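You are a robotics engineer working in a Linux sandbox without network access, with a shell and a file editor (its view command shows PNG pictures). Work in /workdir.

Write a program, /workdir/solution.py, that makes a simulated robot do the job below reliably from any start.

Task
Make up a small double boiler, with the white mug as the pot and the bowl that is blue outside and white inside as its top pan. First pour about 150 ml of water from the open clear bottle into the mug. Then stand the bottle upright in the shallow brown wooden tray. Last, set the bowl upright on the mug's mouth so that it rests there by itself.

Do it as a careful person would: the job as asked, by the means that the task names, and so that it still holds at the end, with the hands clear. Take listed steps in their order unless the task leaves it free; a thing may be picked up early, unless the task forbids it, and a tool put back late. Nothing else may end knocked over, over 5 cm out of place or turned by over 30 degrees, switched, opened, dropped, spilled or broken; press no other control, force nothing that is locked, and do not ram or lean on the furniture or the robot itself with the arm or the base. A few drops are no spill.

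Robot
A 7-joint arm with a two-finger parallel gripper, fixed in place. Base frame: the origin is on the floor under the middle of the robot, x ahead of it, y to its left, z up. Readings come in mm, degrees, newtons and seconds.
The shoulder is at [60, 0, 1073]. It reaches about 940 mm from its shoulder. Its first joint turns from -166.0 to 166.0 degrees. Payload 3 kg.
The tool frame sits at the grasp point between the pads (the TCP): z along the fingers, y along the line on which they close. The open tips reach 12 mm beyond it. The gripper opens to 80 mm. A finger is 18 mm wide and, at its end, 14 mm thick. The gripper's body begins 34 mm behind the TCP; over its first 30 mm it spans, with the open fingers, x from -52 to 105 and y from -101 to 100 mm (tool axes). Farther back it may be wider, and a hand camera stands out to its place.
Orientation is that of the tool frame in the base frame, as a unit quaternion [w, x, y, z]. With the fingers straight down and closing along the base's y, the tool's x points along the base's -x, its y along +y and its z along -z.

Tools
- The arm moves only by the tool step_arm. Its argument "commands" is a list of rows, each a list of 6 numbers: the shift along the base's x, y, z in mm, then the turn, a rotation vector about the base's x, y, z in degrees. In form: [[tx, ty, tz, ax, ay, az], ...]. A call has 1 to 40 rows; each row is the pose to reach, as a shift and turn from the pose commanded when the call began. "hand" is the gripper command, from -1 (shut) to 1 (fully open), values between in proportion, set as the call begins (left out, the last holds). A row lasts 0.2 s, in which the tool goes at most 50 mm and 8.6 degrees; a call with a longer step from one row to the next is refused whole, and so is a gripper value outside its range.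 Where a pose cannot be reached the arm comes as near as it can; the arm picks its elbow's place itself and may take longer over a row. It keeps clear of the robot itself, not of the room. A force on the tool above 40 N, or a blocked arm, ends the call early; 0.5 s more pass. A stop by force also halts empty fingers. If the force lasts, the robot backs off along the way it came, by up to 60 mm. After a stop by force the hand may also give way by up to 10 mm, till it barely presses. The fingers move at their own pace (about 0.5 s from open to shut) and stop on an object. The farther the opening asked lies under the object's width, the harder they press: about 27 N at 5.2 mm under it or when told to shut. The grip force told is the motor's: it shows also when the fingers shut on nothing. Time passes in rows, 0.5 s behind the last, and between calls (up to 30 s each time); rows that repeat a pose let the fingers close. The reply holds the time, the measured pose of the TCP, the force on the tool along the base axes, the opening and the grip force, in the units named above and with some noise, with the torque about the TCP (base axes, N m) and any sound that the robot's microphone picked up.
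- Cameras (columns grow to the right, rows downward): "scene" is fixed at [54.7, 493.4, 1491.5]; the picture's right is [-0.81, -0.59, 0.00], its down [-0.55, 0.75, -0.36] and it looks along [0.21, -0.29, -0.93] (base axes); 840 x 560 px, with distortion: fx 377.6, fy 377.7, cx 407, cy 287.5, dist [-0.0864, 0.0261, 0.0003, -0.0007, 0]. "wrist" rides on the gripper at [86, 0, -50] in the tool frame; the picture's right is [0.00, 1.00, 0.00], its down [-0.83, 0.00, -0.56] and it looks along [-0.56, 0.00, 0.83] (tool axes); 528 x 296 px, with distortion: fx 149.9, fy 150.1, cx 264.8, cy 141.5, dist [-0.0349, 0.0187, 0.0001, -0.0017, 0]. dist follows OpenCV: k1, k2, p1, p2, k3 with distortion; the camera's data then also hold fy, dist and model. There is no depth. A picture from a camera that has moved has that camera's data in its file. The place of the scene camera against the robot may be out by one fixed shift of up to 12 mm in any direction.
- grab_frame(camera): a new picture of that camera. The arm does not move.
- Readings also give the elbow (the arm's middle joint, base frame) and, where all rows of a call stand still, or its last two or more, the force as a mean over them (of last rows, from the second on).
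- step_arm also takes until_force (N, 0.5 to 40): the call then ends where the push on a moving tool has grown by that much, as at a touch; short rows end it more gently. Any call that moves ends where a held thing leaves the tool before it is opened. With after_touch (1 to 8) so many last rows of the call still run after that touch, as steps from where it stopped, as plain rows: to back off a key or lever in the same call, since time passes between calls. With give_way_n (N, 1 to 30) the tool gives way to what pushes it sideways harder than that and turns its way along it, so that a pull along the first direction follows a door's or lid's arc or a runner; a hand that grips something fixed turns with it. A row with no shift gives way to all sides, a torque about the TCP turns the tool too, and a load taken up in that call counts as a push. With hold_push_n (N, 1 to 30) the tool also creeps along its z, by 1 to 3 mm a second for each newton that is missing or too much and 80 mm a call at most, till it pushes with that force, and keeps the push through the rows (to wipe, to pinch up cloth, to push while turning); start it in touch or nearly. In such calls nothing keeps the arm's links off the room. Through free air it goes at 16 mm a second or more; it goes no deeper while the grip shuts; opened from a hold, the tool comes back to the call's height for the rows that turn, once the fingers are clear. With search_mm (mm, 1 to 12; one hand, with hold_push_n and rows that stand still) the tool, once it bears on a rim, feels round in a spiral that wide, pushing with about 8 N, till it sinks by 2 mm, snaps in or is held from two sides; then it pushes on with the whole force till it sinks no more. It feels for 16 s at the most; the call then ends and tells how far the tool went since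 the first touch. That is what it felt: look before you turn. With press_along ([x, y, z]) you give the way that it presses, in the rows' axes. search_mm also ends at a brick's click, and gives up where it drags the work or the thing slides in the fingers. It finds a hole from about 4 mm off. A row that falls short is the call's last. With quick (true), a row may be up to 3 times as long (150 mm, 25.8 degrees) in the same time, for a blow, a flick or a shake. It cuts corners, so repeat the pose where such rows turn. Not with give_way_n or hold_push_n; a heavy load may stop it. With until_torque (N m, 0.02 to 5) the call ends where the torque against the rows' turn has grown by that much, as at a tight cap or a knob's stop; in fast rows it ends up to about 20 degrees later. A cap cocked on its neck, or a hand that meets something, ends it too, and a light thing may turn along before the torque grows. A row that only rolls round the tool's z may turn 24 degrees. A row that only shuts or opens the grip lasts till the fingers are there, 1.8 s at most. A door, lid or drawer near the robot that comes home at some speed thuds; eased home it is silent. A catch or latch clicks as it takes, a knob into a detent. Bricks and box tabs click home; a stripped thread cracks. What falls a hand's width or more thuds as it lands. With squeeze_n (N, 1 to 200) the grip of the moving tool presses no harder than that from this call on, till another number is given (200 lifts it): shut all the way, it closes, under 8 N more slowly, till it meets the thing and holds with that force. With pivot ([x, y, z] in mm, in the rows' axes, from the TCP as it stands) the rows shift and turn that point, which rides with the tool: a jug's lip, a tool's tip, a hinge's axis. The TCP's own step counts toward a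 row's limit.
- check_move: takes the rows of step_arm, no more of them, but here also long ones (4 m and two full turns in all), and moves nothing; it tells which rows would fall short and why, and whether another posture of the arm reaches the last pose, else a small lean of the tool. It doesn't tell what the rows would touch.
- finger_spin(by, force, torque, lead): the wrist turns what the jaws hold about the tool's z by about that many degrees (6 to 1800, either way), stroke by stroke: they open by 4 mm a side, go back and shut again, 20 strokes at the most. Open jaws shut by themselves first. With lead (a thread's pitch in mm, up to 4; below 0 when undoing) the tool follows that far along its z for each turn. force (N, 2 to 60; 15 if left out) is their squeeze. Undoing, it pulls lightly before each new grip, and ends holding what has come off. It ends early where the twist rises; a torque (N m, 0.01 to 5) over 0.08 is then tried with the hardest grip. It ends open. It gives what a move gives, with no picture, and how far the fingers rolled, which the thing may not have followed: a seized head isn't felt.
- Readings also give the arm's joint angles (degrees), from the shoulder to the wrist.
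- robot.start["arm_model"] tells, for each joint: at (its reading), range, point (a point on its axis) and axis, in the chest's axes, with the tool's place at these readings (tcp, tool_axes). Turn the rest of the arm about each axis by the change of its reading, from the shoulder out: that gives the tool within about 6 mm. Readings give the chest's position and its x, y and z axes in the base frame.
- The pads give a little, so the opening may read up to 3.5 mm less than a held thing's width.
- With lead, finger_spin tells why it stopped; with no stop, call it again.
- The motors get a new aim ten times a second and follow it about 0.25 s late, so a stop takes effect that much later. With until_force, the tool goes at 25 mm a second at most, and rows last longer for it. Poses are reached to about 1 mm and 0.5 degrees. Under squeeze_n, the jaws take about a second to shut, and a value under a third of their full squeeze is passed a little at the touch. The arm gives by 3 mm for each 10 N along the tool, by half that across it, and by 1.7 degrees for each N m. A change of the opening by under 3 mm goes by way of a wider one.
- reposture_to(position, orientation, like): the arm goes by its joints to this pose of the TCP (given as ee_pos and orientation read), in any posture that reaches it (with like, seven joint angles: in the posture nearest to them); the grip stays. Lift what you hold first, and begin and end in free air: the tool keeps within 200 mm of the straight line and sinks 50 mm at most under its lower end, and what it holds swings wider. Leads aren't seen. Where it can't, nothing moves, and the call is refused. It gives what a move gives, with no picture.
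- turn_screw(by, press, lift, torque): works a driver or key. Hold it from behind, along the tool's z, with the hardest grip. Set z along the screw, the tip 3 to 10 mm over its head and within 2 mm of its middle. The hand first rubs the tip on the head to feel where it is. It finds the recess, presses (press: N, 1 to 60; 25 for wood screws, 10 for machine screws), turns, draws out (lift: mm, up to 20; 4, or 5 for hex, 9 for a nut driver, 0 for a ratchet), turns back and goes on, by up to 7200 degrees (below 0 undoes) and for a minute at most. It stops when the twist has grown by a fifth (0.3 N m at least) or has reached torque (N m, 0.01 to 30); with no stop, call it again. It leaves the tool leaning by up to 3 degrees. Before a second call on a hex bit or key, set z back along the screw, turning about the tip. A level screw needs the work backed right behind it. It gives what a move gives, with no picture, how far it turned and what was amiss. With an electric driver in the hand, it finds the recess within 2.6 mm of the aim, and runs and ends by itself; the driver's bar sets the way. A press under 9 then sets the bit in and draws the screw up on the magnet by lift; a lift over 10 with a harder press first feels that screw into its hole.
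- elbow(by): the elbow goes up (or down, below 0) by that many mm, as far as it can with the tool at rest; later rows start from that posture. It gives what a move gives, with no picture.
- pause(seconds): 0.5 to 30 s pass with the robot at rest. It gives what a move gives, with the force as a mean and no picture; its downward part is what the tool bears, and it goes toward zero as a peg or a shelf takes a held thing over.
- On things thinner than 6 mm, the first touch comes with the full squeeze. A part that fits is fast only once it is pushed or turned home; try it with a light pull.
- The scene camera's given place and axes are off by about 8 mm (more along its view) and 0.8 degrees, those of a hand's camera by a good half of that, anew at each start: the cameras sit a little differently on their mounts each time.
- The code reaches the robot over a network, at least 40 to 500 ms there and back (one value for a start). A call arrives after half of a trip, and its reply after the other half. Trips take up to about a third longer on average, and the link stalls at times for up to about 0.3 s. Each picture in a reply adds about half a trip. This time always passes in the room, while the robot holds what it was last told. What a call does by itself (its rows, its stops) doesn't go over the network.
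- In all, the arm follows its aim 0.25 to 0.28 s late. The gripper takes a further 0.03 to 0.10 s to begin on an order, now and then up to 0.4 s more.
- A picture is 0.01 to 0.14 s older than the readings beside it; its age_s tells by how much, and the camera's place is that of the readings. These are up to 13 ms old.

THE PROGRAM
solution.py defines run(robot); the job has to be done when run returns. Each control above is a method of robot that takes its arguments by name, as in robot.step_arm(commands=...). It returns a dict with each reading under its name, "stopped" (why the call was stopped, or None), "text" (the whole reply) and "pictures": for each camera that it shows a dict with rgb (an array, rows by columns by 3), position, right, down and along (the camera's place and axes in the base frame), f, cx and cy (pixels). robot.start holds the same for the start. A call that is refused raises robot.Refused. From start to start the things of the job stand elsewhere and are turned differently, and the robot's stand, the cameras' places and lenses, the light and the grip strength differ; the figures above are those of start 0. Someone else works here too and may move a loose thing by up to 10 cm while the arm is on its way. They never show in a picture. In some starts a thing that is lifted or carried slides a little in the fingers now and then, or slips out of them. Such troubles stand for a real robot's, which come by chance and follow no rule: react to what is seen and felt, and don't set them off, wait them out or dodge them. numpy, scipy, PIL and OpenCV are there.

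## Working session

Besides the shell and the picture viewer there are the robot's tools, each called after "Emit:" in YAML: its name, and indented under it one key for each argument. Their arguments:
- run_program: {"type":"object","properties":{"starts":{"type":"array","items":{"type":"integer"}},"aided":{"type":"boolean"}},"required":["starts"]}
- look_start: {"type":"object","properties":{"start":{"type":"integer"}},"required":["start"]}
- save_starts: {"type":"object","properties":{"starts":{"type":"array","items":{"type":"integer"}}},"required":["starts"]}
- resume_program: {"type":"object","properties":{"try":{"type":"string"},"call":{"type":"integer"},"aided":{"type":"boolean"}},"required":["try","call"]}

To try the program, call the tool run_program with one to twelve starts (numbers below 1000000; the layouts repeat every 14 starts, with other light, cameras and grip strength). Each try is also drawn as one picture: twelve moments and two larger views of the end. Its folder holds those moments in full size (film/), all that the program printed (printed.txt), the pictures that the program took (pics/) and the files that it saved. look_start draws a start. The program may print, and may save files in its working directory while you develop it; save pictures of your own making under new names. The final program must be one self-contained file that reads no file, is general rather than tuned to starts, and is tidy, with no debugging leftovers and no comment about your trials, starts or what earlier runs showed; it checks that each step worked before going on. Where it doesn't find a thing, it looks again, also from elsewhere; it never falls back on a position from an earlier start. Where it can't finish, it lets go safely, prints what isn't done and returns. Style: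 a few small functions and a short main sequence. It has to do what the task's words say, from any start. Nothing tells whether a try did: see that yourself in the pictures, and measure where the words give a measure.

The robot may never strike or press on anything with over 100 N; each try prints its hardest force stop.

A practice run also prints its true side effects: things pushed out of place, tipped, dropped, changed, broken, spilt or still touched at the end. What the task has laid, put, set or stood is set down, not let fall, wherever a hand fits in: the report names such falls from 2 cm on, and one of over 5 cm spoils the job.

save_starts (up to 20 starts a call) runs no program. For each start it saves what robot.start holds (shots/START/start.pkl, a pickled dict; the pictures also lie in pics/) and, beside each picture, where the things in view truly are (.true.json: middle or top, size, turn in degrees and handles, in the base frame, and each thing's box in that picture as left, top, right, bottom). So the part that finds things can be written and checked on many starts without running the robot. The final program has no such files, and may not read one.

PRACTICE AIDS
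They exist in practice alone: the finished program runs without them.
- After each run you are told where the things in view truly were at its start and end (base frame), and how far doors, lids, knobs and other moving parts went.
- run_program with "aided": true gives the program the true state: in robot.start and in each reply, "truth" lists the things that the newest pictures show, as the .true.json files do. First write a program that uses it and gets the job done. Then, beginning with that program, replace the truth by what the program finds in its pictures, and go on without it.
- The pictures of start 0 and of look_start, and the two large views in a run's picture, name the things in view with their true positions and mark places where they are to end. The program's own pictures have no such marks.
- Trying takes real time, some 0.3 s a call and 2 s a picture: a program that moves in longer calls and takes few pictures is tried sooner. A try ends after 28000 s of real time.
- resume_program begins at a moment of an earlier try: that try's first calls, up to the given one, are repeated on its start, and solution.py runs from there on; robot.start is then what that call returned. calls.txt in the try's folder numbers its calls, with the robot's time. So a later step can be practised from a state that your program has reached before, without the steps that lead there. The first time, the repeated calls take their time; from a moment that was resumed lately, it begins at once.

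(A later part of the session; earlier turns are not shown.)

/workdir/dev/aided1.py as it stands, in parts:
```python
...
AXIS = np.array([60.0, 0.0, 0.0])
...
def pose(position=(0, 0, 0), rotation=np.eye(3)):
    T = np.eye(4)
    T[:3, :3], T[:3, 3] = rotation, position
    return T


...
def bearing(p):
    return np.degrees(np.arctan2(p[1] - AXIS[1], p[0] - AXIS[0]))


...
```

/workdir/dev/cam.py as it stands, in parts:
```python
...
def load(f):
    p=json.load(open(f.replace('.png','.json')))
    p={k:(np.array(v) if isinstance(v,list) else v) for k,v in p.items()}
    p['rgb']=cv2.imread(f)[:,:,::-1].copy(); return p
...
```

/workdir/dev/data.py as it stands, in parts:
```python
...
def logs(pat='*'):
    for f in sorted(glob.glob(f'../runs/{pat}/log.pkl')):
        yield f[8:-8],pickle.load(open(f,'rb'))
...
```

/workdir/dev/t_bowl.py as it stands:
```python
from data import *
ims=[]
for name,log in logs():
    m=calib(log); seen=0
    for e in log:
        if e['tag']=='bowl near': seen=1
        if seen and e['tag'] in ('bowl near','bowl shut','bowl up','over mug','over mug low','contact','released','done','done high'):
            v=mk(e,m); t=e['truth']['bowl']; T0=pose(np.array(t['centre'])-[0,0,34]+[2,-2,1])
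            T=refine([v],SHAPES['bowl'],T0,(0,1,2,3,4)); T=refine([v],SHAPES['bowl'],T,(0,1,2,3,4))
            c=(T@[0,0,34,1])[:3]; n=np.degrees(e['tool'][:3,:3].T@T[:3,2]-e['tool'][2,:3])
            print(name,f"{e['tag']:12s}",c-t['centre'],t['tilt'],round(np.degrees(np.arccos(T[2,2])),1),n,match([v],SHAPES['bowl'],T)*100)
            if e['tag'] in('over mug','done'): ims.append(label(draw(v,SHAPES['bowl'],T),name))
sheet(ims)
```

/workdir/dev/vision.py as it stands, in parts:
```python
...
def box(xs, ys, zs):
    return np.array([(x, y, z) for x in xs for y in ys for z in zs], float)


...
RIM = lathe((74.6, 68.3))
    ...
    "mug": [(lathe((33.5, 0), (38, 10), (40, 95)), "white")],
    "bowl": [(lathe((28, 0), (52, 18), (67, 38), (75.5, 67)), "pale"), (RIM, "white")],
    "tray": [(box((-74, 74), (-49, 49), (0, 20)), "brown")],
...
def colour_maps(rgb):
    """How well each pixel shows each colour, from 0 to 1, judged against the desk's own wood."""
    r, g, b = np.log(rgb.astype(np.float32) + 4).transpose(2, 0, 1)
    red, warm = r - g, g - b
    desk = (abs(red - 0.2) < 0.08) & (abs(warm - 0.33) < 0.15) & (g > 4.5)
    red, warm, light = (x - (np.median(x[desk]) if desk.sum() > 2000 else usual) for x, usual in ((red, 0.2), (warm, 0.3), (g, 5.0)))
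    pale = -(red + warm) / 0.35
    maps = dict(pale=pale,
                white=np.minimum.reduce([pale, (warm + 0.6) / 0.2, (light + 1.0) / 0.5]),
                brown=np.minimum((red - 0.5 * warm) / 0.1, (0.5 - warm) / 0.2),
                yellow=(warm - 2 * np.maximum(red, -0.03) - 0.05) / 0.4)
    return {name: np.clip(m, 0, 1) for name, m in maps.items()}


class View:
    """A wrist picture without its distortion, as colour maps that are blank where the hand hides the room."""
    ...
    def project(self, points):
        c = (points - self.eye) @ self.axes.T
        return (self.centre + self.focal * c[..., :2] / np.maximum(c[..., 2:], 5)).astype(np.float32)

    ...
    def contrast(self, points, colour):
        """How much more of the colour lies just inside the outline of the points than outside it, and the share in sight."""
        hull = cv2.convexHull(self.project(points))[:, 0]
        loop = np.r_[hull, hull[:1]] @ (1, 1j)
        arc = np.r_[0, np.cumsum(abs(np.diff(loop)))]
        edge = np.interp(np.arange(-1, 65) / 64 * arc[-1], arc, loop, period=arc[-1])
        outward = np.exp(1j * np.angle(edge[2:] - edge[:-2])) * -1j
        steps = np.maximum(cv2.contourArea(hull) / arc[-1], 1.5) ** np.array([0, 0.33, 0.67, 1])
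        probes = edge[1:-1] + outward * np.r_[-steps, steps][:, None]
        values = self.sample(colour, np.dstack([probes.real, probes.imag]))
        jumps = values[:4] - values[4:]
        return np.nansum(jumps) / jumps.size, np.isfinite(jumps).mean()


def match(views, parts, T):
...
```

View /tmp/a.png

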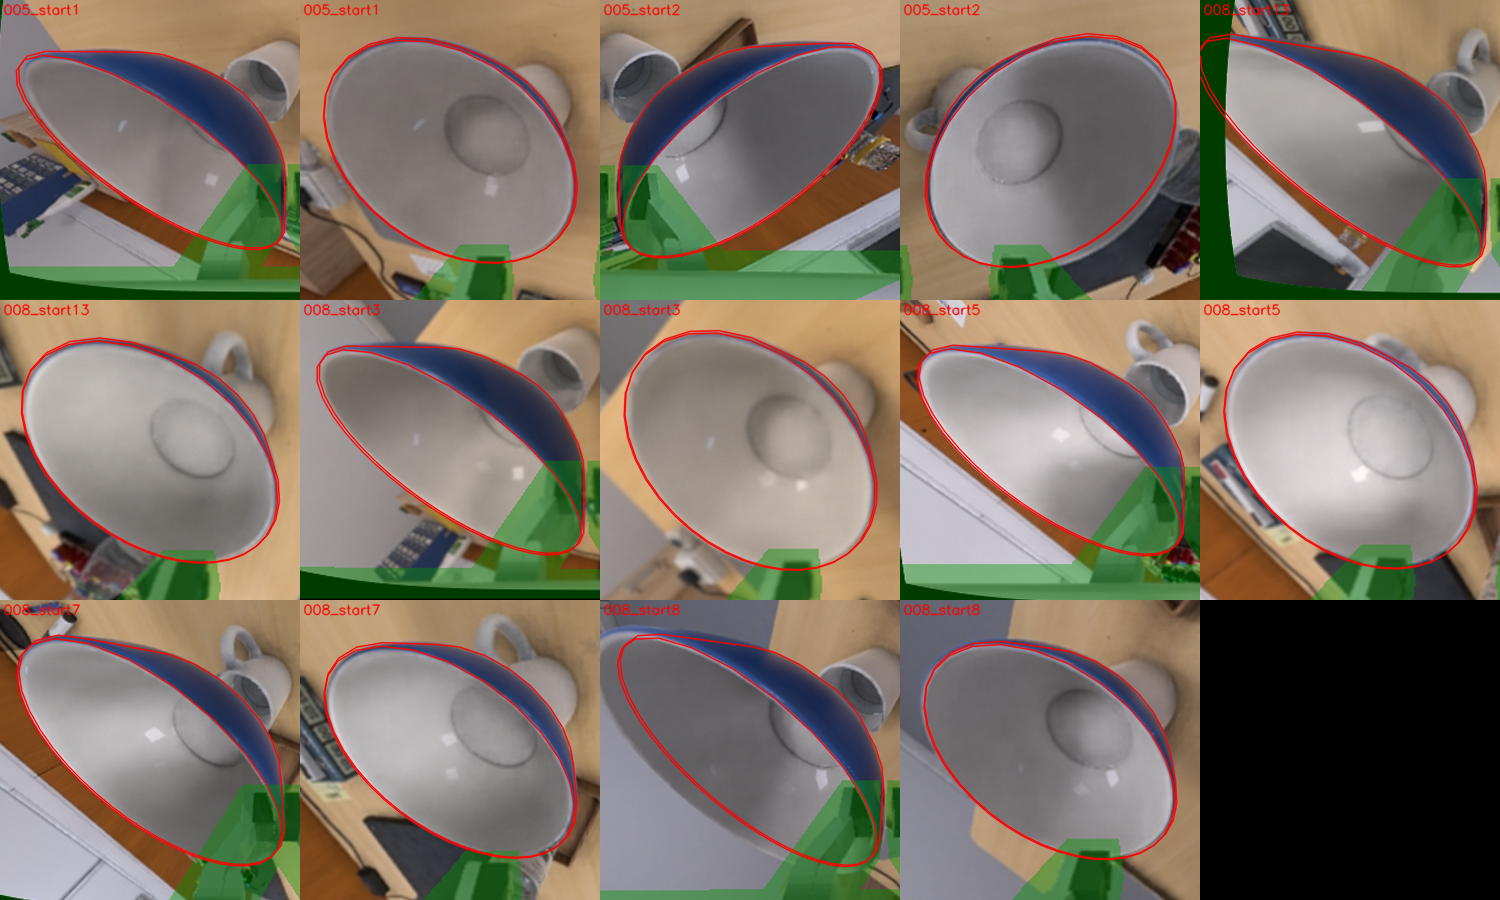

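```bash
cd /workdir/dev; python - <<'E'
s=open('vision.py').read()
s=s.replace("    return {name: np.clip(m, 0, 1) for name, m in maps.items()}","    return dict({name: np.clip(m, 0, 1) for name, m in maps.items()}, light=3 * light)")
s=s.replace("        jumps = values[:4] - values[4:]\n","        jumps = values[:4] - values[4:]\n        if colour == \"light\":\n            jumps = np.minimum(abs(jumps[:2]), 0.6)\n")
s=s.replace('(RIM, "white")]','(RIM, "white"), (RIM, "light")]')
open('vision.py','w').write(s)
E
python t_bowl.py | awk '{print}' | cut -c1-70 | grep -v -e 'bowl near' -e 'bowl up' -e 'mug low'; python - <<'E'
import sys; sys.path.insert(0,'/workdir/dev')
from data import *
for n,log in logs('008_start3'):
    print(np.array([e['tool'][:3,:3].T@(e['pic']['position']-e['tool'][:3,3]) for e in log]).T)
for s in range(14):
    st=pickle.load(open(f'../shots/{s}/start.pkl','rb')); print(st['ee_pos'],st['joint angles'],st['chest position'])
E
head -30 ../runs/008_start3/calls.txt | cut -c1-200; ls ../runs/008_start3
```

```text
005_start1 bowl shut    [ 1.6  1.1 -0.1] 0 0.7 [ 0.5  0.4 -0.1] [48.3 
005_start1 bowl shut    [0.7 2.9 0.5] 1 0.9 [ 0.6  0.6 -0.2] [49.7 75.
005_start1 over mug     [ 2.1  1.5 -0.3] 3 2.7 [-1.3  2.2 -0.7] [42.1 
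005_start1 contact      [ 2.5  1.9 -0.2] 3 2.9 [-1.4  2.4 -0.8] [44.8 
005_start1 released     [-0.5  2.8  1. ] 11 9.4 [ 1.   9.  -2.5] [43.8
005_start1 done         [1.1 3.6 4.7] 11 9.5 [ 5.4  7.6 -1.9] [50.7 88
005_start1 done high    [0.6 0.4 0.8] 11 11.6 [ 0.4 11.2 -2.8] [ 69. 1
005_start2 bowl shut    [ 1.6 -0.7  1.5] 1 1.8 [ 0.3 -1.7 -0.6] [46.4 
005_start2 over mug     [0.7 0.7 1. ] 2 2.5 [ 0.2 -2.3 -0.8] [47.4 74.
005_start2 contact      [ 3.  -1.3  2.7] 2 2.4 [ 0.2 -2.3 -0.8] [45.6 
005_start2 released     [-2.6 -1.7 -5.3] 13 10.3 [-1.  -9.9 -2.6] [38.
005_start2 done         [-0.6  0.3  1.9] 13 12.5 [  4.3 -11.3  -2.7] [
005_start2 done high    [-2.1  1.3  1. ] 13 14.9 [  4.4 -13.9  -3. ] [
008_start13 bowl shut    [ 0.3 -2.3  0.4] 2 1.6 [-0.2  1.5 -0.5] [39.5
008_start13 over mug     [-1.   0.4 -0.9] 2 2.0 [-0.3  1.8 -0.6] [37.4
008_start13 contact      [-0.7 -0.9 -0.3] 2 2.2 [-0.1  2.1 -0.7] [38.6
008_start13 released     [-2.   0.5 -1.7] 10 10.4 [-2.2  9.8 -2.6] [42
008_start13 done         [-0.4 -3.9  3.7] 10 7.3 [-0.1  7.  -2.1] [51.
008_start13 done high    [-0.3  1.3 -1.3] 10 11.8 [-0.7 11.3 -2.9] [ 6
008_start3 bowl shut    [-1.3  0.7  0.8] 2 2.4 [ 0.6  2.2 -0.7] [51.8 
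008_start3 over mug     [ 1.2  2.  -0.3] 2 2.4 [ 1.1  2.  -0.7] [30.9 
008_start3 contact      [1.8 2.  0.1] 3 2.5 [ 1.1  2.2 -0.7] [31.6 74.
008_start3 released     [ 0.3  3.3 -0. ] 9 9.2 [ 5.9  6.9 -1.7] [35.7 
008_start3 done         [ 0.4  0.2 -0.6] 9 9.0 [ 5.   7.3 -1.9] [46.9 
008_start3 done high    [ 0.4 -0.3  0.3] 9 9.5 [ 5.8  7.2 -1.8] [ 68.2
008_start5 bowl shut    [-2.5 -2.1 -0.4] 3 3.4 [-0.   3.3 -1.1] [44.6 
008_start5 over mug     [-1.8  2.  -0.5] 4 3.9 [ 0.1  3.7 -1.2] [46.  
008_start5 contact      [-2.   0.2  0.2] 5 4.6 [-0.4  4.4 -1.4] [47.9 
008_start5 released     [-2.4  0.8 -0.8] 10 10.3 [ 2.6  9.6 -2.5] [52.
008_start5 done         [-1.5 -1.4  1.1] 10 9.0 [ 2.4  8.3 -2.3] [53. 
008_start5 done high    [-0.1 -2.   1.3] 10 10.3 [ 2.6  9.7 -2.5] [ 70
008_start7 bowl shut    [-1.  -0.4 -0.3] 3 2.7 [ 0.   2.5 -0.8] [43.7 
008_start7 over mug     [-1.3 -0.1 -0.6] 2 1.4 [ 0.7  1.2 -0.4] [50.6 
008_start7 contact      [-1.9  1.4 -0.7] 2 2.2 [ 0.1  2.  -0.7] [51.6 
008_start7 released     [-1.3  0.3 -0.7] 9 9.4 [-8.7  3.5 -0.5] [59.8 
008_start7 done         [-1.  -1.3  0.6] 9 9.1 [-8.7  2.6 -0.2] [56.4 
008_start7 done high    [ 0.4 -1.7 -0.2] 9 8.7 [-7.3  4.6 -1. ] [ 64.3
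008_start8 bowl shut    [0.5 2.2 0.1] 3 2.4 [ 0.3  2.2 -0.7] [50.  74.
008_start8 over mug     [ 1.6  1.  -0.3] 2 1.7 [ 1.1  1.2 -0.4] [26.3 
008_start8 contact      [ 2.   1.3 -1.1] 3 2.4 [ 0.6  2.2 -0.7] [27.9 
008_start8 released     [ 4.4  4.  -1.6] 10 6.7 [-2.   6.2 -1.8] [28.9
008_start8 done         [ 1.2  1.5 -0.9] 10 9.4 [-5.4  7.5 -1.9] [44.8
008_start8 done high    [ 0.6  0.5 -0.4] 10 9.4 [-3.6  8.4 -2.3] [ 62.
[[ 86.4  86.3  86.2  86.   86.2  86.6  86.3  86.3  86.3  86.5  86.5  86.1  86.1  86.1  86.5  86.1  86.1  86.1  86.3  86.3  86.8  86.2  86.5  86.5  86.3  86.7  86.5  86.6  85.9  86.4  86.1  86.1  86.2  86.5]
 [ -0.4  -0.2  -0.3  -0.2   0.    0.2   0.5   0.4   0.3   0.4  -0.2  -0.1  -0.4   0.   -0.    0.2  -0.1  -0.6   0.1   0.1  -0.   -0.4  -0.2  -0.2   0.   -0.5  -0.1  -0.7  -0.5  -0.4  -0.6  -0.5  -0.6  -0.4]
 [-50.8 -51.2 -50.4 -50.5 -50.7 -50.5 -50.9 -51.2 -50.5 -50.7 -50.5 -51.  -51.3 -50.8 -51.1 -51.4 -51.4 -51.5 -51.  -51.  -50.7 -50.9 -50.7 -50.7 -50.6 -50.7 -50.5 -50.4 -50.6 -50.9 -50.4 -50.3 -50.5 -50.4]]
[387.9, 186.2, 1093.8] [26.9, -31.5, 2.5, 146.1, 1.4, 65.4, 28.4] [0.1, 0.0, 1073.1]
[500.4, -97.8, 1087.3] [-10.8, -17.4, -1.7, 135.0, -0.6, 62.3, -12.1] [0.0, 0.1, 1073.0]
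[277.6, 486.4, 1127.0] [65.8, -4.7, 0.1, 115.7, 0.0, 69.0, 65.9] [0.1, 0.0, 1073.1]
[239.5, 491.8, 1117.6] [68.8, -5.9, 1.1, 118.5, 0.1, 67.4, 69.8] [0.0, 0.0, 1073.0]
[415.4, 290.1, 1151.9] [38.2, -18.1, 0.9, 126.2, 0.3, 72.0, 39.0] [-0.0, -0.1, 1073.1]
[200.0, 369.9, 1100.4] [68.4, -28.1, 0.8, 142.5, 0.4, 65.7, 68.9] [-0.3, 0.2, 1073.0]
[-52.6, 482.4, 1067.4] [42.8, -16.3, 57.1, 128.6, 15.6, 61.4, 91.2] [-0.1, 0.1, 1073.1]
[115.3, 506.5, 1139.4] [72.4, -9.1, 10.7, 118.6, 1.8, 70.4, 82.3] [0.1, -0.1, 1072.9]
[146.1, 527.3, 1121.3] [79.5, -4.2, 1.2, 116.0, 0.1, 68.2, 80.6] [0.1, 0.1, 1073.0]
[-75.7, 479.0, 1127.0] [46.8, -18.9, 53.4, 121.9, 16.1, 70.3, 93.1] [0.1, 0.1, 1073.2]
[46.2, 411.8, 1110.2] [64.3, -28.1, 24.4, 138.5, 12.2, 67.8, 81.5] [0.1, 0.1, 1073.0]
[391.4, 123.6, 1126.9] [18.5, -37.1, 1.6, 145.2, 1.0, 71.9, 19.5] [-0.2, 0.1, 1073.0]
[381.9, 15.5, 1114.5] [7.8, -43.4, -4.2, 150.9, -3.0, 72.4, 5.7] [0.1, -0.2, 1072.8]
[401.3, 363.6, 1167.2] [45.4, -11.3, 1.3, 117.1, 0.3, 74.2, 46.6] [-0.0, -0.0, 1072.9]
1 4.8 s step_arm
2 5.2 s grab_frame
3 8.1 s step_arm
4 8.5 s grab_frame
5 11.4 s step_arm
6 11.8 s grab_frame
7 14.5 s step_arm
8 14.8 s grab_frame
9 17.9 s step_arm
10 18.3 s grab_frame
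11 26.1 s step_arm
12 26.6 s grab_frame
13 28.5 s step_arm
14 28.8 s grab_frame
15 30.8 s step_arm
16 31.1 s grab_frame
17 33.2 s step_arm
18 35.3 s step_arm
19 35.7 s grab_frame
20 37.3 s step_arm
21 40.2 s pause
22 42.2 s step_arm
23 42.6 s grab_frame
24 47.1 s step_arm
25 47.4 s grab_frame
26 56.5 s pause
27 60.0 s step_arm
28 60.5 s grab_frame
29 62.8 s step_arm
30 63.2 s grab_frame
calls.txt
film
film.png
log.pkl
pics
printed.txt
solution.py
```

```bash
cd /workdir/dev; cat > t_scene.py <<'E'
from data import *
import json
for s in range(14):
    st=pickle.load(open(f'../shots/{s}/start.pkl','rb')); p=st['pictures']['scene']
    th={}
    for c in ('scene','wrist'):
        for t in json.load(open(f'../shots/{s}/pics/000_{c}.true.json'))['things']: th[t['name']]=t.get('centre',t.get('top'))
    o,a=np.array(p['position']),np.array(p['along']); hit=o+a*(740-o[2])/a[2]
    g=box(np.arange(-900,1000,20.),np.arange(-900,1000,20.),[740]); r=np.linalg.norm((g-AXIS)[:,:2],axis=1); g=g[(r>350)&(r<900)]
    v=View(p,pose([0,0,-1e5]),80,np.zeros(3)); rgb=cv2.remap(v.rgb,v.project(g)[None],None,cv2.INTER_LINEAR)[0].astype(float)+4
    l=np.log(rgb); wood=(abs(l[:,0]-l[:,1]-.2)<.08)&(abs(l[:,1]-l[:,2]-.33)<.15)&(l[:,1]>4.5)
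    print(s,'axis',round(bearing(hit)),'wood',wood.sum(),round(bearing(g[wood].mean(0))),np.percentile([bearing(x) for x in g[wood]],[5,95]),{k[:6]:(round(bearing(t)),round(np.hypot(t[0]-60,t[1]))) for k,t in th.items() if k in('water bottle','mug','bowl','piece tray')})
E
python t_scene.py
```

```text
0 axis 57 wood 914 72 [ 30.6 135. ] {'water ': (40, 724), 'mug': (57, 570), 'piece ': (74, 472), 'bowl': (62, 769)}
1 axis -4 wood 731 13 [-17.7  57.3] {'water ': (-13, 739), 'mug': (8, 546), 'piece ': (56, 421), 'bowl': (14, 741)}
2 axis 40 wood 37 43 [ 5.7 64.8] {'water ': (8, 653), 'mug': (42, 489), 'piece ': (62, 554), 'bowl': (39, 692)}
3 axis 48 wood 877 86 [ 37.2 137.3] {'water ': (46, 702), 'mug': (58, 682), 'piece ': (91, 534), 'bowl': (62, 881)}
4 axis 39 wood 483 56 [35.8 78.7] {'water ': (33, 828), 'mug': (56, 640), 'piece ': (74, 487), 'bowl': (61, 837)}
5 axis 70 wood 714 67 [ 34.3 107.9] {'water ': (54, 741), 'mug': (62, 657), 'piece ': (81, 565), 'bowl': (65, 859)}
6 axis 37 wood 912 76 [ 29.  145.4] {'water ': (46, 803), 'mug': (53, 599), 'piece ': (98, 407), 'bowl': (59, 794)}
7 axis 99 wood 1059 63 [  3.9 148.7] {'water ': (52, 712), 'mug': (60, 613), 'piece ': (77, 567), 'bowl': (64, 814)}
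8 axis 159 wood 835 76 [ 33.6 146.8] {'water ': (59, 470), 'mug': (64, 589), 'piece ': (78, 465), 'bowl': (67, 793)}
9 axis 26 wood 943 54 [  5.9 101.7] {'water ': (43, 894), 'mug': (62, 657), 'piece ': (79, 487), 'bowl': (65, 859)}
10 axis 56 wood 999 81 [ 32.1 141.9] {'water ': (37, 680), 'mug': (53, 599), 'piece ': (91, 406), 'bowl': (59, 794)}
11 axis 53 wood 755 31 [-4.3 80. ] {'water ': (3, 802), 'mug': (14, 628), 'piece ': (55, 560), 'bowl': (18, 829)}
12 axis 36 wood 806 21 [-16.5  75. ] {'water ': (3, 702), 'mug': (11, 586), 'piece ': (60, 465), 'bowl': (16, 784)}
13 axis 52 wood 972 85 [ 39.6 142.8] {'water ': (36, 766), 'mug': (56, 640), 'piece ': (75, 624), 'bowl': (61, 837)}
```

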